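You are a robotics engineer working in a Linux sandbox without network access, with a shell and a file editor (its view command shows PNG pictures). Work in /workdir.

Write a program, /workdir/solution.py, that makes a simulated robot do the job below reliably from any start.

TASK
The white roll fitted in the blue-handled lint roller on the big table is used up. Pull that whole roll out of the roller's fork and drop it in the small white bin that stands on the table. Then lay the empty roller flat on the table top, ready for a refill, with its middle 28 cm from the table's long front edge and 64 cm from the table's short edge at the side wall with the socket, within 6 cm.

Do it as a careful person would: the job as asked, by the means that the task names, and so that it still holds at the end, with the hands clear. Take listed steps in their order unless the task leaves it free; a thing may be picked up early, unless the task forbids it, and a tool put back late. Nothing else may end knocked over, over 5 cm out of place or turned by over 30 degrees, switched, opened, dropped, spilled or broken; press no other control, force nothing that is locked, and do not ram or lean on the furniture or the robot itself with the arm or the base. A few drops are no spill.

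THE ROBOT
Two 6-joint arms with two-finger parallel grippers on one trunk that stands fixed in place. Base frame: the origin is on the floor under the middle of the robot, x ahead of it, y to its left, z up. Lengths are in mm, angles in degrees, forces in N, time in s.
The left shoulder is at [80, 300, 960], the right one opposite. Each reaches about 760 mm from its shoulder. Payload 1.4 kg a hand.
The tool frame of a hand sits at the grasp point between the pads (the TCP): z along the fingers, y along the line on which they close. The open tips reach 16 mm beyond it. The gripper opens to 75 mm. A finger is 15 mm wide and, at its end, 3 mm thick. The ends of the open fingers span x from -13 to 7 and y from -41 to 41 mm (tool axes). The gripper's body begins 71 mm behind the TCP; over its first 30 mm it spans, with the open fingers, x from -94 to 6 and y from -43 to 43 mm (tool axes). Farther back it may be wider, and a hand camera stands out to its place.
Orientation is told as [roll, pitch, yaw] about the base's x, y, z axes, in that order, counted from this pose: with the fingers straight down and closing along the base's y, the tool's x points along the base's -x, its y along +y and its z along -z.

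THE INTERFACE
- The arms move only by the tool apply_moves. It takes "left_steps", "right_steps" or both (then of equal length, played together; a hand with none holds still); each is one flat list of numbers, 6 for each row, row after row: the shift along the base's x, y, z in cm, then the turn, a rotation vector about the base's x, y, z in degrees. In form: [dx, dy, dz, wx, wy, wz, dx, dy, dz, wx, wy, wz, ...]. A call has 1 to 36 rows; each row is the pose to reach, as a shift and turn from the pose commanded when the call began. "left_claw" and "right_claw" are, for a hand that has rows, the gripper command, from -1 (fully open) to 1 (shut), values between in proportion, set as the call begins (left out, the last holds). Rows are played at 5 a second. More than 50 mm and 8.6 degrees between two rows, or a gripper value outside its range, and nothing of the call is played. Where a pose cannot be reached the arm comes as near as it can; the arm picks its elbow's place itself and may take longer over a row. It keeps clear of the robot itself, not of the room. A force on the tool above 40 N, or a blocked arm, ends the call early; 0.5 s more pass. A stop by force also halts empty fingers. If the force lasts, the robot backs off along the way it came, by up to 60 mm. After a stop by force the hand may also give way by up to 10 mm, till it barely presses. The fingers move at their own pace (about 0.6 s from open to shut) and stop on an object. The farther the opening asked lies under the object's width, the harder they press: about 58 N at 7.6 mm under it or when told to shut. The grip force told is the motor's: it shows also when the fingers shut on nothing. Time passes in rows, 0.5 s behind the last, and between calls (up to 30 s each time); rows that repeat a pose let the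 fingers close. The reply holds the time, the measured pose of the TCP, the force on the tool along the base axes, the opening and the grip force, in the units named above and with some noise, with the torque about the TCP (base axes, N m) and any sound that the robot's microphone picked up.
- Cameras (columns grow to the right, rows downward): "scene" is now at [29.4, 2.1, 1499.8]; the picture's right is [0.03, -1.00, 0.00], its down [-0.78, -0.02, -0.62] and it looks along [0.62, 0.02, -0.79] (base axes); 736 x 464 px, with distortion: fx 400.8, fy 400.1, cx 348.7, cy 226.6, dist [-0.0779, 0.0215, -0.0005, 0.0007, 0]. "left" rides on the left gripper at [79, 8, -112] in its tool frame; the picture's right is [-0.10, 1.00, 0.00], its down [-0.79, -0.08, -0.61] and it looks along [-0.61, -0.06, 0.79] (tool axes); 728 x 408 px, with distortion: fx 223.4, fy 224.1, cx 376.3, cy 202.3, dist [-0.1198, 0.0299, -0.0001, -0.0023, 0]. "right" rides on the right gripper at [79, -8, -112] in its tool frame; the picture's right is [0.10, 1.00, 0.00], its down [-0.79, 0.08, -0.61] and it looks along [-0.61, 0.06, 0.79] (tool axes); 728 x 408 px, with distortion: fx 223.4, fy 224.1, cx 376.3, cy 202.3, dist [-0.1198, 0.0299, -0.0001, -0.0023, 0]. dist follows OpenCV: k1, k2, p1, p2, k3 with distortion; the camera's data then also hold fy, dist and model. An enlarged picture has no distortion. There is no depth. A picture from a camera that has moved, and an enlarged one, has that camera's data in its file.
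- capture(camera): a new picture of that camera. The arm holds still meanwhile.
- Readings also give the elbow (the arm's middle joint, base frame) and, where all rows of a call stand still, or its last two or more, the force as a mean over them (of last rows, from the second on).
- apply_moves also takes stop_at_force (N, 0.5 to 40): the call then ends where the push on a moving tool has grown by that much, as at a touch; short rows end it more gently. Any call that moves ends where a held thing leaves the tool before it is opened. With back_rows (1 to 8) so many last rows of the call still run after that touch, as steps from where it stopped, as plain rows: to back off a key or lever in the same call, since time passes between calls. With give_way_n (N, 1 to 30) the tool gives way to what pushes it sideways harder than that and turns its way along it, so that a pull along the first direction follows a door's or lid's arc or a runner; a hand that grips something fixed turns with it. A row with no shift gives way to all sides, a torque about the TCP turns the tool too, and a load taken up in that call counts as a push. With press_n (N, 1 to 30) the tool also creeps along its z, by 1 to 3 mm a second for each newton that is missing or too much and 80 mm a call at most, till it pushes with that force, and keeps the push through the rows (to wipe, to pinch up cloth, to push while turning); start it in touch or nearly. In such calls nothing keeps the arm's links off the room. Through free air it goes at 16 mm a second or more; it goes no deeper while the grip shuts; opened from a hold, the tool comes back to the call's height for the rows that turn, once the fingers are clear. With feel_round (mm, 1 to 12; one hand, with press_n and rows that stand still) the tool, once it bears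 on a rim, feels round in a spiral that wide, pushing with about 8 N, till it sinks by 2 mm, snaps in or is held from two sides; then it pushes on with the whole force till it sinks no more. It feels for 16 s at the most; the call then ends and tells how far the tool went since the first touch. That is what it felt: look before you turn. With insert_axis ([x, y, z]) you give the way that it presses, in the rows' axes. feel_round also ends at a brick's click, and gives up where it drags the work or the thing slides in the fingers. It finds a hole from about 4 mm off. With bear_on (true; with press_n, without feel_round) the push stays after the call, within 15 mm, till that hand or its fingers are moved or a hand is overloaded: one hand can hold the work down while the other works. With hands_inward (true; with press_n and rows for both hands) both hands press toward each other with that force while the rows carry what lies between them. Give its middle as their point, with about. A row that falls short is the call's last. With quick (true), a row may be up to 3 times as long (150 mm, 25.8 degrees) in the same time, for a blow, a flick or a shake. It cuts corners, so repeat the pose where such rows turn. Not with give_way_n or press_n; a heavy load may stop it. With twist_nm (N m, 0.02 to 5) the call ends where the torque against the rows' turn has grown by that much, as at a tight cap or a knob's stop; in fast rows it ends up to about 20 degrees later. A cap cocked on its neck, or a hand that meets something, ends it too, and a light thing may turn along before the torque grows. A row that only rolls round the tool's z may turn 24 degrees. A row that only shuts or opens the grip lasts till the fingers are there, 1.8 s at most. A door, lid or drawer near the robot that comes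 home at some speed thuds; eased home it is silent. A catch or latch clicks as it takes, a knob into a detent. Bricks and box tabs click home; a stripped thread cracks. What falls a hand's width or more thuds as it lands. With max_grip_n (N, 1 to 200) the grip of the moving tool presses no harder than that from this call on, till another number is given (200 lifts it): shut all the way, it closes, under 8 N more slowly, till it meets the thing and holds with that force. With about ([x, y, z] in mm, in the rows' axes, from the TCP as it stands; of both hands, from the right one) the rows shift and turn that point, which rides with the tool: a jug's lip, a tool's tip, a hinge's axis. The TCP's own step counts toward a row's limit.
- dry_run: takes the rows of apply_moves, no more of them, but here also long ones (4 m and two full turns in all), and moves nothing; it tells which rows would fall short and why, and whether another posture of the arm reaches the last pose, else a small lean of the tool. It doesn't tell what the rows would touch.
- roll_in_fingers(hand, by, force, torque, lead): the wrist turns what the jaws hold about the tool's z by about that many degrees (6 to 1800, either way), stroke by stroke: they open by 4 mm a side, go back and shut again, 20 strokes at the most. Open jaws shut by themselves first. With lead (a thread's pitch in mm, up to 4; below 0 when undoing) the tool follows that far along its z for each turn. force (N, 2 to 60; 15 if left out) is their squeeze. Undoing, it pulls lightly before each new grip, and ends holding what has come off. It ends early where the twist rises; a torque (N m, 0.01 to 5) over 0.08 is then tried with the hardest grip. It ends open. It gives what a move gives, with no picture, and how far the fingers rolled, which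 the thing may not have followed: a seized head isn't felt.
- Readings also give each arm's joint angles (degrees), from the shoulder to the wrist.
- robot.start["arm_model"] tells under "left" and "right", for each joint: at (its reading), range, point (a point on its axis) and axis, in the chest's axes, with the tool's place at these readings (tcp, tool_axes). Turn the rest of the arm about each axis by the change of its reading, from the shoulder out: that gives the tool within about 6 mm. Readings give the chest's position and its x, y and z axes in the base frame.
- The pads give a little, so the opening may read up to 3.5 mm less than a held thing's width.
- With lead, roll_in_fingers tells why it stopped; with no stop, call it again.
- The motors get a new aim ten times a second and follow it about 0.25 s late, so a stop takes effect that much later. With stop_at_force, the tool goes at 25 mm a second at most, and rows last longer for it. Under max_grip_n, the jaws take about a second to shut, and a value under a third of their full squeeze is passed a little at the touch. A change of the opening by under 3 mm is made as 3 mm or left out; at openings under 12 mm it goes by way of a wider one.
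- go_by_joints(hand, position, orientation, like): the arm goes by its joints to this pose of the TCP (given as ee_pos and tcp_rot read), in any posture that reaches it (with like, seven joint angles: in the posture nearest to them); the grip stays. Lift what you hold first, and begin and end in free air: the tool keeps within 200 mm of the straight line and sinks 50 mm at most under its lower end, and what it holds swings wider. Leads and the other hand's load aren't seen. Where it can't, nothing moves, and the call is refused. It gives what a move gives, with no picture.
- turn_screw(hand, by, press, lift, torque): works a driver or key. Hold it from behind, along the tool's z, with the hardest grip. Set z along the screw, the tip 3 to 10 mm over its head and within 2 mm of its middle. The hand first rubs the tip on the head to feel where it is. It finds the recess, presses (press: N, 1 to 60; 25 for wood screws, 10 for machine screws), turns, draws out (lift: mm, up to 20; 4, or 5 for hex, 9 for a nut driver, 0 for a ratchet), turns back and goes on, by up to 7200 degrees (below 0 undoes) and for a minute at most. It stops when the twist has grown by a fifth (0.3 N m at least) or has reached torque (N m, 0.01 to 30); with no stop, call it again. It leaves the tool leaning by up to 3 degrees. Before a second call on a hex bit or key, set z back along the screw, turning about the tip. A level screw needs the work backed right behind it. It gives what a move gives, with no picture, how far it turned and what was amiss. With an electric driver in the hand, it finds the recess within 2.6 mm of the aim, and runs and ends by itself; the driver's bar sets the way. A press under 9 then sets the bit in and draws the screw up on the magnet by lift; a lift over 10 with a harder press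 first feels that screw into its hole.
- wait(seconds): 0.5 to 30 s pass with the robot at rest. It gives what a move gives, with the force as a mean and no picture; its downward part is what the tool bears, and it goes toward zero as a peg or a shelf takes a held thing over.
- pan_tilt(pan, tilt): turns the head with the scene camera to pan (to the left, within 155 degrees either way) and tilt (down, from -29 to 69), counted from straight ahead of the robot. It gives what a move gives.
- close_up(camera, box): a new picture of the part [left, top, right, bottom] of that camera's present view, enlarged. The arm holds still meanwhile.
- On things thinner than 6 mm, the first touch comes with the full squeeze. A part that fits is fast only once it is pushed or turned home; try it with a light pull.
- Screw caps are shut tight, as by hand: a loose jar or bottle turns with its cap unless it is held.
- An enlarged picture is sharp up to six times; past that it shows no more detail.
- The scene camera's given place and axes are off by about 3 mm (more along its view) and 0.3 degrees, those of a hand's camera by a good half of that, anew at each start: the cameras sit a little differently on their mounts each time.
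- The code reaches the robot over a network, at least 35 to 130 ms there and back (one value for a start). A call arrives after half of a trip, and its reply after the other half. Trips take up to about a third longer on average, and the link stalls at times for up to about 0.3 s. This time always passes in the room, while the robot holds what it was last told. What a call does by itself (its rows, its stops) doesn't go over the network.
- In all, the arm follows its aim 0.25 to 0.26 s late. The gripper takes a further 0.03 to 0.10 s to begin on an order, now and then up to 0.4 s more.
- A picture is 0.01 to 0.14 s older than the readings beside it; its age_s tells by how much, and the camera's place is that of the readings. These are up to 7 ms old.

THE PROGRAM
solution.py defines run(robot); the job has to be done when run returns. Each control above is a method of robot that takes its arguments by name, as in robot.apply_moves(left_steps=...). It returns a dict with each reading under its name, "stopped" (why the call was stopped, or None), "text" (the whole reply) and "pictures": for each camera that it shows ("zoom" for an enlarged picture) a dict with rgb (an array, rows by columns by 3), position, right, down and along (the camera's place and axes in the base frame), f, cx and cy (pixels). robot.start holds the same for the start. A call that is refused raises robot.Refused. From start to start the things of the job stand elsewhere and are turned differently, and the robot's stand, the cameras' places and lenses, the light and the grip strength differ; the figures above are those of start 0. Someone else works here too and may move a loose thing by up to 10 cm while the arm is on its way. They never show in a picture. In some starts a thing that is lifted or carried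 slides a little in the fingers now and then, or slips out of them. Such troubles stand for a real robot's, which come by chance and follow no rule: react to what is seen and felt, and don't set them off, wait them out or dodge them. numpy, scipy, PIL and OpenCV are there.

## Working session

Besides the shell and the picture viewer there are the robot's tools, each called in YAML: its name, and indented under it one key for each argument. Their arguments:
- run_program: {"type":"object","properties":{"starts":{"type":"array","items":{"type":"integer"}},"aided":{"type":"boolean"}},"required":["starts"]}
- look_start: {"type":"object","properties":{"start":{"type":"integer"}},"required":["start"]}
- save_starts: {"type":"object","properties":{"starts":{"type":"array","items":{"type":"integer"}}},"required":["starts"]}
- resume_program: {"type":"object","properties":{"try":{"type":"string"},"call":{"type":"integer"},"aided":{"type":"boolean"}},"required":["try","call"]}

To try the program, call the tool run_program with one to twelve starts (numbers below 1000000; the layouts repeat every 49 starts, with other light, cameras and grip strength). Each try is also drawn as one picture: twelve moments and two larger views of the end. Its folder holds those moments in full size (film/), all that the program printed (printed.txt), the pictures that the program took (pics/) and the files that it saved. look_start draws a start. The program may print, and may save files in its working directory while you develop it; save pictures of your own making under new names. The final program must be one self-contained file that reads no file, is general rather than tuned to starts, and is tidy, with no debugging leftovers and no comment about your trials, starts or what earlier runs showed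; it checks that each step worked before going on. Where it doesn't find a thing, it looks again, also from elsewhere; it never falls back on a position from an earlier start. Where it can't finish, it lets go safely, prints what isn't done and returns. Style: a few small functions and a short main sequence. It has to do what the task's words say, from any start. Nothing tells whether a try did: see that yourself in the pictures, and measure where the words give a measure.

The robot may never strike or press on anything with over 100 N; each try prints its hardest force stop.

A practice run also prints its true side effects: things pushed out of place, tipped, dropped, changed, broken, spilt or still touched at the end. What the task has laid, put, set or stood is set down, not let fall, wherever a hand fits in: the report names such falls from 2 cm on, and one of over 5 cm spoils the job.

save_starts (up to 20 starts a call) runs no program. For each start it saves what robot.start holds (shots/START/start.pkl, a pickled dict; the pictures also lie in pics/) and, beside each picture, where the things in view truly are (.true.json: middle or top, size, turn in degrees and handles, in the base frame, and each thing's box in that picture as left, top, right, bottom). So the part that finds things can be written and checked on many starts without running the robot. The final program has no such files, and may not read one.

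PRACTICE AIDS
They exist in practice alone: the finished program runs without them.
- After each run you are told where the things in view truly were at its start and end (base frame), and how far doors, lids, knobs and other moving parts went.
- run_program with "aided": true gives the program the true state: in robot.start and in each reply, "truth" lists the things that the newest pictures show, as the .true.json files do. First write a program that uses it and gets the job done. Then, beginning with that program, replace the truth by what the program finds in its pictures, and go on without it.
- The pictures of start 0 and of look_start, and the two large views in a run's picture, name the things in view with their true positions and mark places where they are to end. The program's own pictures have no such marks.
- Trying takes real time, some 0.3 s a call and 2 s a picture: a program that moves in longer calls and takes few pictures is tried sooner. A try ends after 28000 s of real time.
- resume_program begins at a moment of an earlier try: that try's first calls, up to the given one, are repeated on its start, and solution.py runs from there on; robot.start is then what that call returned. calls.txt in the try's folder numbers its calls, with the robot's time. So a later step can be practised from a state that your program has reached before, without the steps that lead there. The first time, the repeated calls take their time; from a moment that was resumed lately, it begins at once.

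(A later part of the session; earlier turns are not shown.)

```bash
cd /workdir && ls -la . src runs && cat src/a_kin.py
```

```text
.:
total 68
drwxr-xr-x  8 agent agent 4096 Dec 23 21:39 .
drwxr-xr-x 22 root  root  4096 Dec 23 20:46 ..
-rw-r--r--  1 agent agent 2448 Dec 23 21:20 lib0.py
-rw-r--r--  1 agent agent  945 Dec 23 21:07 mos.py
drwxr-xr-x  2 agent agent 4096 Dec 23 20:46 pics
drwxr-xr-x  9 agent agent 4096 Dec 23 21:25 runs
drwxr-xr-x 62 agent agent 4096 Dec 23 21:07 shots
-rw-r--r--  1 agent agent 3049 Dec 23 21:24 solution.py
drwxr-xr-x  2 agent agent 4096 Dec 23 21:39 src
drwxr-xr-x  3 agent agent 4096 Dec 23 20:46 start0
-rw-r--r--  1 agent agent 1807 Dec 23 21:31 t1.py
-rw-r--r--  1 agent agent  839 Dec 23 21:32 t2.py
-rw-r--r--  1 agent agent  991 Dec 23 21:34 t3.py
-rw-r--r--  1 agent agent 2424 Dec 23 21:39 t4.py
-rw-r--r--  1 agent agent  852 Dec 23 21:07 tab.py
-rw-r--r--  1 agent agent 1622 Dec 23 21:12 util.py
drwxr-xr-x  2 agent agent 4096 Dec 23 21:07 v

runs:
total 36
drwxr-xr-x 9 agent agent 4096 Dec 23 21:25 .
drwxr-xr-x 8 agent agent 4096 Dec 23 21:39 ..
drwxr-xr-x 3 agent agent 4096 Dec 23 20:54 002_start1
drwxr-xr-x 4 agent agent 4096 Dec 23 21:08 005_start5
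drwxr-xr-x 4 agent agent 4096 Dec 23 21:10 006_start17
drwxr-xr-x 3 agent agent 4096 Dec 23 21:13 007_start21
drwxr-xr-x 4 agent agent 4096 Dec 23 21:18 008_start30
drwxr-xr-x 4 agent agent 4096 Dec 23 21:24 009_start7
drwxr-xr-x 4 agent agent 4096 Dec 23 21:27 010_start7

src:
total 40
drwxr-xr-x 2 agent agent  4096 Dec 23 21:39 .
drwxr-xr-x 8 agent agent  4096 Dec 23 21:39 ..
-rw-r--r-- 1 agent agent  5059 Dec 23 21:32 a_kin.py
-rw-r--r-- 1 agent agent 11722 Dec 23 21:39 b_see.py
-rw-r--r-- 1 agent agent  9471 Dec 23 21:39 c_plan.py
"""Pull the used roll out of the lint roller, drop it in the bin, lay the empty roller at its place.

Lengths are in mm, angles in degrees, forces in N. Poses are 4x4 matrices in the base frame;
the geometry functions also take stacks of them. The roller's own frame lies on the table under
the middle of the axle, with x along the handle and z up.
"""
import itertools
from collections import namedtuple

import cv2
import numpy as np
from scipy import ndimage
from scipy.optimize import least_squares
from scipy.spatial.transform import Rotation

# ---------------------------------------------------------------- the job and its things

FROM_FRONT, FROM_SIDE = 280.0, 640.0
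TABLE_Z = 760.0
BIN_HEIGHT, BIN_FOOT, BIN_RIM = 120.0, 48.0, 61.0
ROLL_RADIUS, ROLL_HALF = 19.0, 50.0
ROLLER_MIDDLE = np.array([73.0, 0.0, 0.0])
HOLDER, PULLER = "left", "right"


class Trouble(Exception):
    """A step did not work; the scene has to be looked at again."""


# ---------------------------------------------------------------- poses and the arms' build

ARM_AXIS = {"left": np.array([60.0, 300.0, 960.0]), "right": np.array([60.0, -300.0, 960.0])}
SHOULDER, UPPER_ARM, FOREARM, WRIST = 20.0, 264.0, 252.2, 74.0
ELBOW_STRAIGHT = 13.74
TCP_OFFSET = np.array([44.0, 0.0, 166.3])
JOINT_LOW = np.array([-140.0, -60.0, 22.0, -88.0, -88.0, -118.0])
JOINT_HIGH = np.array([140.0, 118.0, 160.0, 88.0, 88.0, 118.0])
JOINT_STIFFNESS = np.array([80.0, 80.0, 80.0, 10.0, 10.0, 10.0]) * 1000  # N mm per radian
DOWN = np.diag([-1.0, 1.0, -1.0, 1.0])


def shift(x=0.0, y=0.0, z=0.0):
    offset = np.stack(np.broadcast_arrays(x, y, z), -1)
    pose = np.tile(np.eye(4), offset.shape[:-1] + (1, 1))
    pose[..., :3, 3] = offset
    return pose


def turn(axis, angle):
    angle = np.radians(angle)
    i, j = {"x": (1, 2), "y": (2, 0), "z": (0, 1)}[axis]
    pose = np.tile(np.eye(4), np.shape(angle) + (1, 1))
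    pose[..., i, i] = pose[..., j, j] = np.cos(angle)
    pose[..., j, i], pose[..., i, j] = np.sin(angle), -np.sin(angle)
    return pose


def on_table(x, y, angle):
    return shift(x, y, TABLE_Z) @ turn("z", angle)


def heading(pose):
    return np.degrees(np.arctan2(pose[..., 1, 0], pose[..., 0, 0]))


def place(pose, points):
    """Points given in the frame of a pose, in the base frame."""
    points = np.asarray(points, float)
    if points.ndim == 1:
        return pose[..., :3, :3] @ points + pose[..., :3, 3]
    return points @ np.swapaxes(pose[..., :3, :3], -1, -2) + pose[..., None, :3, 3]


def difference(start, end):
    """The shift and the rotation vector, in the base's axes, that lead from one pose to another."""
    spin = Rotation.from_matrix(end[:3, :3] @ start[:3, :3].T).as_rotvec(degrees=True)
    return np.concatenate([end[:3, 3] - start[:3, 3], spin])


def moved(pose, change):
    result = shift(*change[:3]) @ pose
    result[:3, :3] = Rotation.from_rotvec(change[3:], degrees=True).as_matrix() @ pose[:3, :3]
    return result


def links(side, joints):
    """The frames of the elbow, of the wrist's two links and of the tool."""
    swing, lean, bend, pitch, yaw, roll = np.moveaxis(joints, -1, 0)
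    elbow = (shift(*ARM_AXIS[side]) @ turn("z", swing) @ shift(x=SHOULDER) @ turn("y", lean)
             @ shift(z=UPPER_ARM) @ turn("y", bend - ELBOW_STRAIGHT))
    wrist = elbow @ shift(z=FOREARM) @ turn("y", pitch + ELBOW_STRAIGHT - 180) @ shift(z=-WRIST)
    tool = wrist @ turn("x", yaw) @ turn("z", roll) @ DOWN @ shift(*TCP_OFFSET)
    return elbow, wrist, tool


def tool_pose(side, joints):
    return links(side, joints)[2]


def joints_for(side, tool):
    """The elbow-up joint angles for a tool pose; beyond the arm's reach the elbow is straight."""
    wrist = place(tool, -TCP_OFFSET) - ARM_AXIS[side]
    swing = np.degrees(np.arctan2(wrist[..., 1], wrist[..., 0]))
    m = turn("z", -swing) @ tool @ DOWN
    tip = np.arctan2(m[..., 0, 2], m[..., 2, 2])
    out = np.hypot(wrist[..., 0], wrist[..., 1]) - SHOULDER + WRIST * np.sin(tip)
    up = wrist[..., 2] + WRIST * np.cos(tip)
    bend = np.arccos(np.clip((out**2 + up**2 - UPPER_ARM**2 - FOREARM**2)
                             / (2 * UPPER_ARM * FOREARM), -1, 1))
    lean = np.arctan2(out, up) - np.arctan2(FOREARM * np.sin(bend), UPPER_ARM + FOREARM * np.cos(bend))
    bend = bend + np.radians(ELBOW_STRAIGHT)
    angles = [lean, bend, tip + np.pi - lean - bend, -np.arcsin(np.clip(m[..., 1, 2], -1, 1)),
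              np.arctan2(m[..., 1, 0], m[..., 1, 1])]
    return np.stack([swing] + [np.degrees(a) for a in angles], -1)


def joint_room(joints):
    """Degrees left to the nearest joint limit."""
    return np.minimum(joints - JOINT_LOW, JOINT_HIGH - joints).min(-1)


def pushing(side, tool, force):
    """The pose to command so that the soft arm stays at a pose and pushes straight up (down if < 0)."""
    joints = joints_for(side, tool)
    lever = (tool_pose(side, joints + 0.01 * np.eye(6))[:, 2, 3] - tool_pose(side, joints)[2, 3]) / np.radians(0.01)
    return tool_pose(side, joints + np.degrees(lever * force / JOINT_STIFFNESS))
```

```bash
cd /workdir && cat src/b_see.py
```

```text
# ---------------------------------------------------------------- seeing

CELL = 2.0
GRID = np.stack(np.meshgrid(np.arange(210.0, 1200.0, CELL), np.arange(-700.0, 500.0, CELL), indexing="ij"), -1)

# Middle line of the blue frame: x, y, half width. Its height falls from the axle to the tail.
YOKE = np.array([[14, 56.5, 4.3], [21, 54, 4.3], [27, 50, 4.3], [32, 44, 4.3], [35.5, 37, 4.3],
                 [38.5, 29, 4.3], [40.3, 21, 4.3]])
HANDLE = np.array([[x, 0, np.interp(x, [60, 90, 130], [8, 7.6, 9.3])] for x in range(58, 131, 8)])
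BARS = [YOKE, YOKE * [1, -1, 1], HANDLE]
OUTLINE = np.vstack(BARS)
ALONG = np.vstack([np.gradient(bar[:, :2], axis=0) for bar in BARS])
AXLE_HEIGHT = {True: 19.0, False: 10.0}  # with and without the roll
TAIL_X, TAIL_HEIGHT = 145.0, 5.0

# The roller as balls: x, y, z, radius.
FRAME_BALLS = np.array([[x, y, 12, r] for x, y, r in [*OUTLINE[::2], (143, 0, 9), (0, 56, 10), (0, -56, 10)]])
ROLL_BALLS = np.array([[0, y, ROLL_RADIUS, ROLL_RADIUS + 2] for y in (-40, -14, 14, 40)])
FOOTPRINT = {False: FRAME_BALLS, True: np.vstack([FRAME_BALLS, ROLL_BALLS])}

Roller = namedtuple("Roller", "pose loaded")
Scene = namedtuple("Scene", "roller bin goal bare raised")


def bin_radius(height):
    return np.interp(height, [0, BIN_HEIGHT], [BIN_FOOT, BIN_RIM])


def pixels(picture, points):
    """Where points appear in a picture; far outside it for those out of view."""
    ray = np.asarray(points, float) - picture["position"]
    depth = np.maximum(ray @ picture["along"], 1e-6)
    x, y = ray @ picture["right"] / depth, ray @ picture["down"] / depth
    k1, k2, p1, p2, k3 = picture.get("dist", np.zeros(5))
    rr = np.minimum(x * x + y * y, 6.0)
    gain = 1 + rr * (k1 + rr * (k2 + rr * k3))
    x, y = x * gain + 2 * p1 * x * y + p2 * (rr + 2 * x * x), y * gain + p1 * (rr + 2 * y * y) + 2 * p2 * x * y
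    uv = np.stack([picture["cx"] + picture["f"] * x, picture["cy"] + picture.get("fy", picture["f"]) * y], -1)
    return np.clip(uv, -1e4, 1e4)


def colours(picture, uv):
    """Logarithmic colours at a 2-D array of pixels; NaN outside the picture."""
    image = np.log(cv2.GaussianBlur(picture["rgb"].astype(np.float32), (0, 0), 0.7) + 4)
    return cv2.remap(image, uv.astype(np.float32), None, cv2.INTER_LINEAR,
                     borderMode=cv2.BORDER_CONSTANT, borderValue=(np.nan,) * 3)


def top_view(picture, height, grid=GRID):
    """The picture laid onto a level plane at this height over the table."""
    return colours(picture, pixels(picture, np.dstack([grid, np.full(grid.shape[:2], TABLE_Z + height)])))


def wood_colour(picture, centre, reach):
    """The table's colour, as the commonest one around a place."""
    steps = np.linspace(-reach, reach, 40)
    view = top_view(picture, 0, np.stack(np.meshgrid(steps, steps), -1) + centre[:2]).reshape(-1, 3)
    view = view[~np.isnan(view[:, 0])]
    if len(view) < 100:
        raise Trouble("the table is out of view")
    blueness = view[:, 2] - view[:, 1]
    return np.median(view[blueness <= np.percentile(blueness, 60)], axis=0)


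def tints(view, wood):
    """Lightness, redness and blueness against the wood, which cancels light and colour cast."""
    red, green, blue = np.moveaxis(view - wood, -1, 0)
    return green, red - green, blue - green


def is_wood(view, wood):
    light, red, blue = tints(cv2.GaussianBlur(view, (0, 0), 1.0), wood)
    return (light > -1.0) & (light < 0.35) & (np.abs(red) < 0.13) & (blue < 0.13) & (blue > -0.2)


def blue_share(view, wood):
    _, red, blue = tints(view, wood)
    return np.nan_to_num(np.clip(np.minimum(-red / 0.36, blue / 0.36), 0, 1))


def is_white(view, wood):
    light, red, blue = tints(view, wood)
    return (light > 0.5) & (np.abs(red) < 0.15) & (blue > 0.12)


def find_corner(picture, wood):
    """The table's front corner at the side wall: x runs along the front edge to it, y into the table."""
    view = top_view(picture, 0)
    labels, _ = ndimage.label(ndimage.binary_opening(is_wood(view, wood), iterations=2))
    areas = np.bincount(labels.ravel())
    top = (areas[labels] * CELL**2 > 4000) & (labels > 0)
    seen = ndimage.binary_erosion(~np.isnan(view[..., 0]), iterations=6)
    border = GRID[top & ~ndimage.binary_erosion(top) & seen]
    if len(border) < 300:
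        return None
    reach = turn("z", np.arange(360))[:, :2, 0] @ border.T
    outmost = np.percentile(reach, 98, axis=1)
    on_edge = np.abs(reach - outmost[:, None] + 3) < 8
    length = on_edge.sum(1)
    angle = np.argmax(np.roll(length, 90) * length * (np.roll(outmost, 90) < 0))
    side, front = border[on_edge[angle]], border[on_edge[angle - 90]]
    if min(len(side), len(front)) < 80:
        return None

    def off_edges(corner):
        axes = turn("z", corner[2])[:2, :2]
        return np.concatenate([(side - corner[:2]) @ axes[:, 0], (front - corner[:2]) @ axes[:, 1]])

    corner = least_squares(off_edges, [*side.mean(0), angle], loss="soft_l1").x
    beyond = side + 30 * turn("z", corner[2])[:2, 0]
    light, _, blue = tints(top_view(picture, 0, beyond[None]), wood)
    return on_table(*corner) if np.mean((light > -0.75) & (blue > 0.3)) > 0.6 else None


def find_bin(picture, wood):
    """The middle of the bin's foot, from the light ring of its rim; None if it isn't seen."""
    light, red, blue = tints(top_view(picture, BIN_HEIGHT), wood)
    pale = (light > 0.2) & (np.abs(red) < 0.12) & (blue > 0.08) & (blue < 0.3)
    light = np.nan_to_num(light)
    votes = np.zeros(light.shape)
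    directions = turn("z", np.arange(0, 360, 10))[:, :2, 0]
    for direction in directions:
        rim, outside = (np.rint(-direction * r / CELL).astype(int) for r in (BIN_RIM - 3, BIN_RIM + 3))
        step = np.roll(light, rim, (0, 1)) - np.roll(light, outside, (0, 1))
        votes += np.roll(pale, rim, (0, 1)) * np.clip(step / 0.3, 0, 1) / len(directions)
    votes = ndimage.gaussian_filter(votes, 1.0)
    best = np.unravel_index(np.argmax(votes), votes.shape)
    return GRID[best] if votes[best] > 0.45 else None


def best_match(evidence, inside, outside):
    """Score and pose at which a pattern's inner points lie on the evidence and its outer ones off it."""
    size = int(np.linalg.norm(np.vstack([inside, outside]), axis=1).max() / CELL) + 2
    best = (-1.0, None)
    for angle in range(0, 360, 5):
        kernel = np.zeros((2 * size + 1,) * 2, np.float32)
        for points, sign in ((inside, 1), (outside, -1)):
            cells = np.rint(points @ turn("z", angle)[:2, :2].T / CELL).astype(int) + size
            np.add.at(kernel, tuple(cells.T), sign / len(points))
        score = cv2.filter2D(evidence.astype(np.float32), -1, kernel, borderType=cv2.BORDER_CONSTANT)
        cell = np.unravel_index(np.argmax(score), score.shape)
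        if score[cell] > best[0]:
            best = (score[cell], on_table(*GRID[cell], angle))
    return best


def spot_roller(picture, wood):
    """The roller's rough pose, or None."""
    across = ALONG[:, ::-1] * [1, -1] / np.linalg.norm(ALONG, axis=1, keepdims=True) * (OUTLINE[:, 2:] + 8)
    middle = OUTLINE[:, :2] - ROLLER_MIDDLE[:2]
    score, pose = best_match(blue_share(top_view(picture, 12), wood), middle,
                             np.vstack([middle + across, middle - across]))
    return pose @ shift(*-ROLLER_MIDDLE) if score > 0.4 else None


def frame_line(loaded):
    height = np.interp(OUTLINE[:, 0], [0, TAIL_X], [AXLE_HEIGHT[loaded], TAIL_HEIGHT])
    return np.column_stack([OUTLINE[:, :2], height])


def bar_middles(picture, wood, pose, loaded, reach):
    """Scan across the frame's bars: which points were found, their pixels and the scans' directions."""
    line = frame_line(loaded)
    points = place(pose, line)
    uv = pixels(picture, points)
    tangent = pixels(picture, place(pose, line + 0.1 * np.pad(ALONG, ((0, 0), (0, 1))))) - uv
    normal = tangent[:, ::-1] * [1, -1] / (np.linalg.norm(tangent, axis=1, keepdims=True) + 1e-9)
    normal *= picture["f"] / np.maximum((points - picture["position"]) @ picture["along"], 30)[:, None]
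    steps = np.arange(-reach - 14, reach + 14, 0.25)
    blue = blue_share(colours(picture, uv[:, None] + steps[:, None] * normal[:, None]), wood) > 0.5
    found, offsets = [], []
    for i, row in enumerate(ndimage.binary_closing(blue, np.ones((1, 9), bool))):
        edges = steps[np.flatnonzero(np.diff(row, prepend=False, append=False)).clip(max=len(steps) - 1)]
        runs = [(a + b) / 2 for a, b in edges.reshape(-1, 2)
                if 0.7 < (b - a) / (2 * OUTLINE[i, 2]) < 1.6 and abs(a + b) / 2 < reach]
        if runs:
            found.append(i)
            offsets.append(min(runs, key=abs))
    return found, uv[found] + np.array(offsets)[:, None] * normal[found], normal[found]


def fit_roller(picture, guess, loaded, spread, start=None):
    """Fit the frame to a picture; spread is how far each of the guess's six numbers may be off."""
    wood = wood_colour(picture, place(guess, ROLLER_MIDDLE), 110)
    change = np.zeros(6) if start is None else difference(guess, start)
    for reach in (9, 6, 3):
        found, seen, normal = bar_middles(picture, wood, moved(guess, change), loaded, reach)
        if len(found) < 10:
            return None

        def misfit(change):
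            gap = pixels(picture, place(moved(guess, change), frame_line(loaded)[found])) - seen
            return np.concatenate([(gap * normal).sum(1) / (normal**2).sum(1), 0.5 * change / spread])

        fit = least_squares(misfit, change, loss="soft_l1", f_scale=0.7)
        change = fit.x
    good = np.array(found)[np.abs(fit.fun[:len(found)]) < 1.5]
    on_yoke = np.sum(good < 2 * len(YOKE))
    return moved(guess, change) if on_yoke >= 5 and len(good) - on_yoke >= 4 else None


def sight_roller(picture, guess, loaded):
    """The roller's pose as a hand's camera sees it, which takes in that arm's own errors; or None."""
    steps = np.arange(-42, 43, 3.0)
    tries = shift(*np.array(list(itertools.product(steps, steps, (-10, 0, 10)))).T) @ guess
    view = colours(picture, pixels(picture, place(tries, frame_line(loaded))))
    score = blue_share(view, wood_colour(picture, place(guess, ROLLER_MIDDLE), 110)).mean(1)
    return fit_roller(picture, guess, loaded, np.array([15, 15, 8, 4, 4, 4]), tries[np.argmax(score)])


def holds_roll(picture, wood, pose):
    """Whether the white roll is in the fork."""
    top = np.array([[[x, y, 2 * ROLL_RADIUS - 3] for y in range(-40, 41, 8)] for x in (-6, 0, 6)])
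    return bool(is_white(colours(picture, pixels(picture, place(pose, top))), wood).mean() > 0.8)


def distance_to(mask):
    return ndimage.distance_transform_edt(~mask) * CELL


def map_table(picture, wood, roller, bin_at):
    """Maps of the distance to the nearest spot that is not bare table, and to the nearest raised thing."""
    view = top_view(picture, 0)
    local = place(np.linalg.inv(roller.pose), np.dstack([GRID, np.full(GRID.shape[:2], TABLE_Z)]))
    known = np.linalg.norm(GRID - bin_at, axis=-1) < BIN_FOOT + 28
    for x, y, _, radius in FOOTPRINT[roller.loaded]:
        known |= np.hypot(local[..., 0] - x, local[..., 1] - y) < radius + 26
    eye = picture["position"] - [0, 0, TABLE_Z]
    hidden = np.zeros_like(known)
    for height in np.linspace(0, BIN_HEIGHT, 9):
        scale = eye[2] / (eye[2] - height)
        hidden |= np.linalg.norm(GRID - eye[:2] - (bin_at - eye[:2]) * scale, axis=-1) < bin_radius(height) * scale
    covered = ndimage.binary_opening(~is_wood(view, wood) & ~known, iterations=2)
    light, red, _ = tints(view, wood)
    raised = ndimage.binary_opening((light > 0.3) & (red < 0.1) & covered & (distance_to(hidden) > 8), iterations=2)
    return distance_to(covered | hidden), distance_to(raised)
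```

```bash
cd /workdir && cat src/c_plan.py && cat t4.py && cat t3.py && cat util.py
```

```text
# ---------------------------------------------------------------- planning

# The arm as balls (x, y, z, radius) in the frames of the elbow, the wrist and the tool.
ELBOW_BALLS = np.array([[10, 0, z, 42] for z in (60, 120, 180, 240)])
WRIST_BALLS = np.array([[0, 0, 0, 40], [70, 0, 10, 42], [30, 0, 50, 42]])
HAND_BALLS = np.array(
    [[x, y * sign, z, r] for sign in (1, -1) for x, y, z, r in
     [(-3, 20, 4, 10), (-12, 22, -22, 18), (-12, 28, -60, 22), (-45, 28, -60, 22), (-76, 26, -72, 20)]]
    + [[-44, 0, -95, 48], [-44, 0, -130, 36], [30, 0, -118, 18], [79, 0, -112, 26]])
HELD_ROLL_BALLS = np.array([[x, 0, 7, ROLL_RADIUS + 2] for x in (-45, 0, 45)])
RAISED_HEIGHT = 52.0
HOVER, LIFT = 80.0, 24.0
PARK = {"left": np.array([45.0, 15, 95, 60, 0, 0]), "right": np.array([-45.0, 15, 95, 60, 0, 0])}

Carry = namedtuple("Carry", "side grasp path")


def handle_grasp(x, camera_turn, tilt):
    """The tool's pose in the roller's frame, with the fingertips on the table beside the handle."""
    return shift(x, 0, 7 * abs(np.sin(np.radians(tilt)))) @ turn("z", camera_turn) @ turn("y", -tilt) @ DOWN @ shift(z=-16)


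def roll_grasp(camera_turn, lean):
    """The tool's pose in the roller's frame, round the roll and leaning away from the handle."""
    return shift(z=ROLL_RADIUS) @ turn("y", -lean) @ turn("z", camera_turn) @ DOWN @ shift(z=-7)


HOLD_GRASP = handle_grasp(68, 180, 35)
PULL_GRASP = roll_grasp(-90, 16)
CARRY_GRASPS = [handle_grasp(66, camera_turn, tilt) for camera_turn in (180, 0) for tilt in (0, 30)]
FRAME_GRASPS = CARRY_GRASPS + [handle_grasp(125, 180, 0), handle_grasp(125, 180, 35), handle_grasp(125, 0, -32)]


def carried(pose, balls):
    centres = place(pose, balls[:, :3])
    return np.concatenate([centres, np.broadcast_to(balls[:, 3:], centres.shape[:-1] + (1,))], -1)


def arm_balls(side, joints, load=HELD_ROLL_BALLS[:0]):
    sets = (ELBOW_BALLS, WRIST_BALLS, np.vstack([HAND_BALLS, load]))
    return np.concatenate([carried(frame, balls) for frame, balls in zip(links(side, joints), sets)], -2)


def map_value(table_map, balls):
    cells = np.rint((balls[..., :2] - GRID[0, 0]) / CELL).astype(int)
    return table_map[cells[..., 0].clip(0, len(GRID) - 1), cells[..., 1].clip(0, GRID.shape[1] - 1)]


def room_gap(scene, balls):
    """The least gap between balls and the bin or the raised things on the table."""
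    height, radius = balls[..., 2] - TABLE_Z, balls[..., 3]
    beside = np.linalg.norm(balls[..., :2] - scene.bin, axis=-1) - bin_radius(height)
    to_bin = np.hypot(beside.clip(0), (height - BIN_HEIGHT).clip(0))
    to_things = np.hypot(map_value(scene.raised, balls), (height - RAISED_HEIGHT).clip(0))
    return (np.minimum(to_bin, to_things) - radius).min(-1)


def ball_gaps(one, other):
    distance = np.linalg.norm(one[..., :, None, :3] - other[..., None, :, :3], axis=-1)
    return distance - one[..., :, None, 3] - other[..., None, :, 3]


def arm_ease(scene, side, tool, heights=(0, HOVER / 2, HOVER)):
    """How freely an arm takes poses and those above them: its least gap, a degree of joint room as 3 mm."""
    ease = np.inf
    for height in heights:
        joints = joints_for(side, shift(z=height) @ tool)
        ease = np.minimum(ease, np.minimum(3 * joint_room(joints), room_gap(scene, arm_balls(side, joints))))
    return ease


def lying_ease(scene, poses):
    """How freely the roller lies at poses on the bare table."""
    balls = carried(poses, FOOTPRINT[scene.roller.loaded])
    return np.minimum((map_value(scene.bare, balls) - balls[..., 3]).min(-1), room_gap(scene, balls))


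def pull_ease(scene, poses):
    """How freely both arms can pull the roll out with the roller at these poses."""
    holder, puller = (arm_balls(side, joints_for(side, poses @ grasp))
                      for side, grasp in ((HOLDER, HOLD_GRASP), (PULLER, PULL_GRASP)))
    gaps = ball_gaps(holder, puller)
    gaps[..., -len(HAND_BALLS):, -len(HAND_BALLS):] = np.inf  # the two grasps keep the hands apart
    off_goal = np.linalg.norm(place(poses, ROLLER_MIDDLE)[..., :2] - scene.goal, axis=-1)
    return np.min([arm_ease(scene, HOLDER, poses @ HOLD_GRASP), arm_ease(scene, PULLER, poses @ PULL_GRASP),
                   gaps.min((-1, -2)), lying_ease(scene, poses) + 15, off_goal - 60], axis=0)


def roller_poses(xs, ys, angles):
    """Poses with the roller's middle at all these places and headings."""
    return on_table(*np.array(list(itertools.product(xs, ys, angles))).T) @ shift(*-ROLLER_MIDDLE)


def carry_path(scene, side, grasp, target):
    """The freest low path for the gripped roller, straight or bowed: its ease and the roller's poses."""
    ends = np.array([scene.roller.pose, target])
    joints = joints_for(side, ends @ grasp)
    by_wrist = np.diff(joints[:, 0] + joints[:, 5])[0]
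    spin = (np.diff(heading(ends))[0] - by_wrist + 180) % 360 - 180 + by_wrist
    start, end = place(ends, ROLLER_MIDDLE)[:, :2]
    count = int(max(np.linalg.norm(end - start) / 15, abs(spin) / 6, 8)) + 1
    share = np.linspace(0, 1, count)[:, None]
    bows = np.array([(0, 0), *(r * turn("z", a)[:2, 0] for r in (40, 80, 130) for a in range(0, 360, 45))])
    track = start + share * (end - start) + np.sin(np.pi * share) * bows[:, None]
    paths = on_table(track[..., 0], track[..., 1], heading(ends[0]) + share[:, 0] * spin) @ shift(*-ROLLER_MIDDLE)
    ease = np.minimum(arm_ease(scene, side, paths @ grasp, [LIFT]), lying_ease(scene, paths) + 20)
    ease = np.minimum(ease, room_gap(scene, carried(paths, FOOTPRINT[scene.roller.loaded]))).min(1)
    best = np.argmax(np.minimum(ease, 30) - 0.02 * np.linalg.norm(bows, axis=1))
    return ease[best], paths[best]


def plan_carry(scene, targets, worth, grasps, enough):
    """The best one-handed move of the roller to one of the targets, each worth so much ease; or None."""
    targets, worth = targets[worth > 0], worth[worth > 0]
    change = np.linalg.inv(scene.roller.pose) @ targets
    effort = np.abs(heading(change)) / 90 + np.linalg.norm(change[:, :2, 3], axis=1) / 200
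    options = []
    for side, (rank, grasp) in itertools.product(ARM_AXIS, enumerate(grasps)):
        at_start = arm_ease(scene, side, scene.roller.pose @ grasp)
        if at_start > 0:
            ease = np.minimum(np.minimum(worth, arm_ease(scene, side, targets @ grasp)), min(at_start + 10, enough))
            cost = effort + 0.5 * rank
            options += [(ease[i], cost[i], side, grasp, targets[i]) for i in np.argsort(cost - ease)[:12]]
    best, best_score = None, -np.inf
    for ease, cost, side, grasp, target in sorted(options, key=lambda o: o[1] - o[0]):
        if ease > 0 and ease - cost > best_score:
            on_way, path = carry_path(scene, side, grasp, target)
            if on_way > 0 and min(ease, on_way + 10) - cost > best_score:
                best, best_score = Carry(side, grasp, path), min(ease, on_way + 10) - cost
    return best


def plan_to_work_place(scene):
    """A move that brings the roller to where both hands can work on it."""
    targets = roller_poses(np.arange(280, 521, 15), np.arange(-30, 241, 15), np.arange(70, 161, 10))
    return plan_carry(scene, targets, pull_ease(scene, targets), CARRY_GRASPS, 40)


def plan_to_goal(scene):
    """A move that lays the roller as near to its place as the bin and the arms' reach allow."""
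    steps = np.arange(-48, 49, 8)
    targets = roller_poses(scene.goal[0] + steps, scene.goal[1] + steps, np.arange(0, 360, 10))
    off_goal = np.linalg.norm(place(targets, ROLLER_MIDDLE)[:, :2] - scene.goal, axis=1)
    worth = np.minimum(lying_ease(scene, targets), 0.5 * (58 - off_goal))
    return plan_carry(scene, targets, worth, FRAME_GRASPS, 30)


def plan_travel(scene, side, start, end, other_arm, load):
    """Joint angles for a free move that keeps over the table's things and off the other arm."""
    best, best_score = None, -np.inf
    for rises in itertools.product((0, 8, 16, 26), repeat=2):
        vias = [q + [0, -rise, 0, min(rise, max(JOINT_HIGH[3] - 4 - q[3], 0)), 0, 0] for q, rise in zip((start, end), rises)]
        corners = [start, *vias, end]
        legs = [np.linspace(a, b, int(np.ceil(np.abs(b - a) @ [0.26, 0.26, 0.2, 0.15, 0.15, 0.14])) + 1)[1:]
                for a, b in zip(corners, corners[1:])]
        path = np.vstack([start, *legs])
        gap = np.inf
        if scene:
            balls = arm_balls(side, path, load)
            over_table = (balls[..., 2] - balls[..., 3]).min(-1) - TABLE_Z - 30
            gap = np.min([room_gap(scene, balls), ball_gaps(balls, other_arm).min((-1, -2)), over_table], axis=0)
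            gap = (np.minimum(gap, 45) - min(gap[0], gap[-1], 45)).min()
        score = min(gap, 0) - 0.15 * sum(rises)
        if score > best_score:
            best, best_score = path, score
    return best


def plan_drop(scene, side):
    """The pose that holds the roll nearly upright in the bin's mouth, and the one above it."""
    azimuth, tilt = np.array(list(itertools.product(range(-120, 121, 10), (55, 65, 75)))).T
    poses = shift(*scene.bin, TABLE_Z + BIN_HEIGHT + 26) @ turn("z", azimuth) @ turn("y", -tilt) @ DOWN @ shift(z=-7)
    joints = joints_for(side, poses)
    room = np.minimum(joint_room(joints), joint_room(joints_for(side, shift(z=70) @ poses)))
    best = np.argmax(np.minimum(room, 15) + 0.2 * tilt - 0.05 * np.abs(joints[:, 4]))
    if room[best] < 0:
        raise Trouble("the bin is out of reach")
    return poses[best], shift(z=70) @ poses[best]


import sys,time
from util import truth
exec(''.join(open(f'src/{n}.py').read() for n in ('a_kin','b_see','c_plan')))
np.set_printoptions(precision=0,suppress=True,linewidth=200)
def fake(s,dbin=(0,0)):
    th=truth(s); tc=np.array(th['clothes care table']['top'][:2]); d=np.array(th['blue roller drum']['centre']); h=np.array(th['blue lint roller']['centre'])-d
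    R=on_table(d[0],d[1],np.degrees(np.arctan2(h[1],h[0]))); b=np.array(th['table bin']['centre'][:2])+dbin
    def poly(P):
        m=np.zeros(GRID.shape[:2],np.uint8); cv2.fillPoly(m,[np.rint((np.array(P,float)-[547,371]+tc-GRID[0,0])/CELL).astype(np.int32)[:,::-1].copy()],1); return m>0
    raised=poly([[673,305],[620,266],[682,175],[745,215]])|poly([[851,322],[756,381],[726,336],[821,277]])
    cov=raised|poly([[6,684],[358,331],[430,400],[500,560],[774,558],[538,1016]])|poly([[690,0],[800,-110],[1130,200],[1000,330]])|((GRID-tc)@[.7071,.7071]<-485)
    eye=np.array([20,0,735.]); hidden=np.zeros_like(cov)
    for height in np.linspace(0,120,9):
        sc=eye[2]/(eye[2]-height); hidden|=np.linalg.norm(GRID-eye[:2]-(b-eye[:2])*sc,axis=-1)<bin_radius(height)*sc
    return Scene(Roller(R,True),b,tc+[-24,-271.5],distance_to(cov|hidden),distance_to(raised))
def gname(g):
    for i,G in enumerate(FRAME_GRASPS):
        if np.allclose(G,g): return i
def desc(sc,c):
    if c is None: return 'NONE'
    e,_=carry_path(sc,c.side,c.grasp,c.path[-1]); T=c.path[-1]
    return '%s g%d to %s %4.0f ease st %.0f way %.0f end %.0f lie %.0f'%(c.side[0],gname(c.grasp),place(T,ROLLER_MIDDLE)[:2],heading(T),arm_ease(sc,c.side,sc.roller.pose@c.grasp),e,arm_ease(sc,c.side,T@c.grasp),lying_ease(sc,T))
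if __name__=='__main__':
  for s in (map(int,sys.argv[1:]) if len(sys.argv)>1 else range(49)):
    sc=fake(s); t0=time.time(); pe=pull_ease(sc,sc.roller.pose); out='%2d pe %4.0f '%(s,pe); W=sc.roller.pose
    if pe<20:
        c=plan_to_work_place(sc); out+=desc(sc,c)
        if c is None: print(out); continue
        W=c.path[-1]; out+=' pe %.0f'%pull_ease(sc,W)
    t1=time.time()
    sc=sc._replace(roller=Roller(W,False)); c=plan_to_goal(sc); out+=' | '+desc(sc,c)
    if c: out+=' off %.0f'%np.linalg.norm(place(c.path[-1],ROLLER_MIDDLE)[:2]-sc.goal)
    d,_=plan_drop(sc,'right'); q=joints_for('right',d)
    print(out,'| drop %.0f %.0f %.0f'%(np.degrees(np.arccos(-d[2,2])),joint_room(q),arm_ease(sc,'right',d,[0])),'%.1f %.1f'%(t1-t0,time.time()-t1))
import sys,time
from util import load,truth
exec(open('src/a_kin.py').read()+open('src/b_see.py').read())
np.set_printoptions(precision=1,suppress=True,linewidth=200)
for s in range(0,60,int(sys.argv[1])):
    p=load(f'shots/{s}/pics/000_scene.png'); th=truth(s); t0=time.time()
    wood=wood_colour(p,np.array([450,60]),170)
    c=find_corner(p,wood); b=find_bin(p,wood); r=spot_roller(p,wood)
    tc=np.array(th['clothes care table']['top'][:2]); d=np.array(th['blue roller drum']['centre']); h=np.array(th['blue lint roller']['centre'])-d
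    R=on_table(d[0],d[1],np.degrees(np.arctan2(h[1],h[0])))
    f=None if r is None else fit_roller(p,r,True,np.array([20,20,.01,.01,.01,10]))
    print(s,'corner',None if c is None else (place(np.linalg.inv(on_table(*tc,-45)),c[:3,3])[:2],round(heading(c),1)),'bin',None if b is None else b-th['table bin']['centre'][:2],'rol',None if r is None else difference(R,r)[[0,1,5]],None if f is None else difference(R,f)[[0,1,5]],'%.1f'%(time.time()-t0))
import json,cv2,numpy as np,glob,pickle
def load(path):
    p=json.load(open(path.replace('.png','.json')))
    for k in ('position','right','down','along','dist'):
        if k in p: p[k]=np.array(p[k],float)
    p['rgb']=cv2.imread(path)[:,:,::-1].copy()
    return p
def proj(p,P):
    d=np.asarray(P,float)-p['position']
    z=d@p['along']; x,y=d@p['right']/z,d@p['down']/z
    k=p.get('dist',np.zeros(5)); r=x*x+y*y
    s=1+k[0]*r+k[1]*r*r+k[4]*r**3
    xd=x*s+2*k[2]*x*y+k[3]*(r+2*x*x); yd=y*s+k[2]*(r+2*y*y)+2*k[3]*x*y
    return np.stack([p['cx']+p['f']*xd,p['cy']+p.get('fy',p['f'])*yd],-1)
def rect(p,o,ex,ey,xr,yr,s):
    xs=np.arange(xr[0],xr[1],1/s); ys=np.arange(yr[1],yr[0],-1/s)
    X,Y=np.meshgrid(xs,ys)
    uv=proj(p,np.array(o)+X[...,None]*np.array(ex)+Y[...,None]*np.array(ey)).astype(np.float32)
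    return cv2.remap(p['rgb'],uv[...,0],uv[...,1],cv2.INTER_LINEAR)
def grid(im,xr,yr,s,step=10):
    im=np.ascontiguousarray(im)
    for x in range(int(np.ceil(xr[0]/step))*step,xr[1],step):
        c=int((x-xr[0])*s); ov=im.copy(); cv2.line(ov,(c,0),(c,im.shape[0]),(255,255,0),1); im=cv2.addWeighted(ov,.3,im,.7,0); cv2.putText(im,str(x),(c+1,12),0,.35,(255,255,0))
    for y in range(int(np.ceil(yr[0]/step))*step,yr[1],step):
        r=int((yr[1]-y)*s); ov=im.copy(); cv2.line(ov,(0,r),(im.shape[1],r),(255,255,0),1); im=cv2.addWeighted(ov,.3,im,.7,0); cv2.putText(im,str(y),(1,r-1),0,.35,(255,255,0))
    return im
def truth(s):
    th={}
    for c in ['left','right','scene']:
        for t in json.load(open(f'/workdir/shots/{s}/pics/000_{c}.true.json'))['things']: th[t['name']]=t
    return th
```

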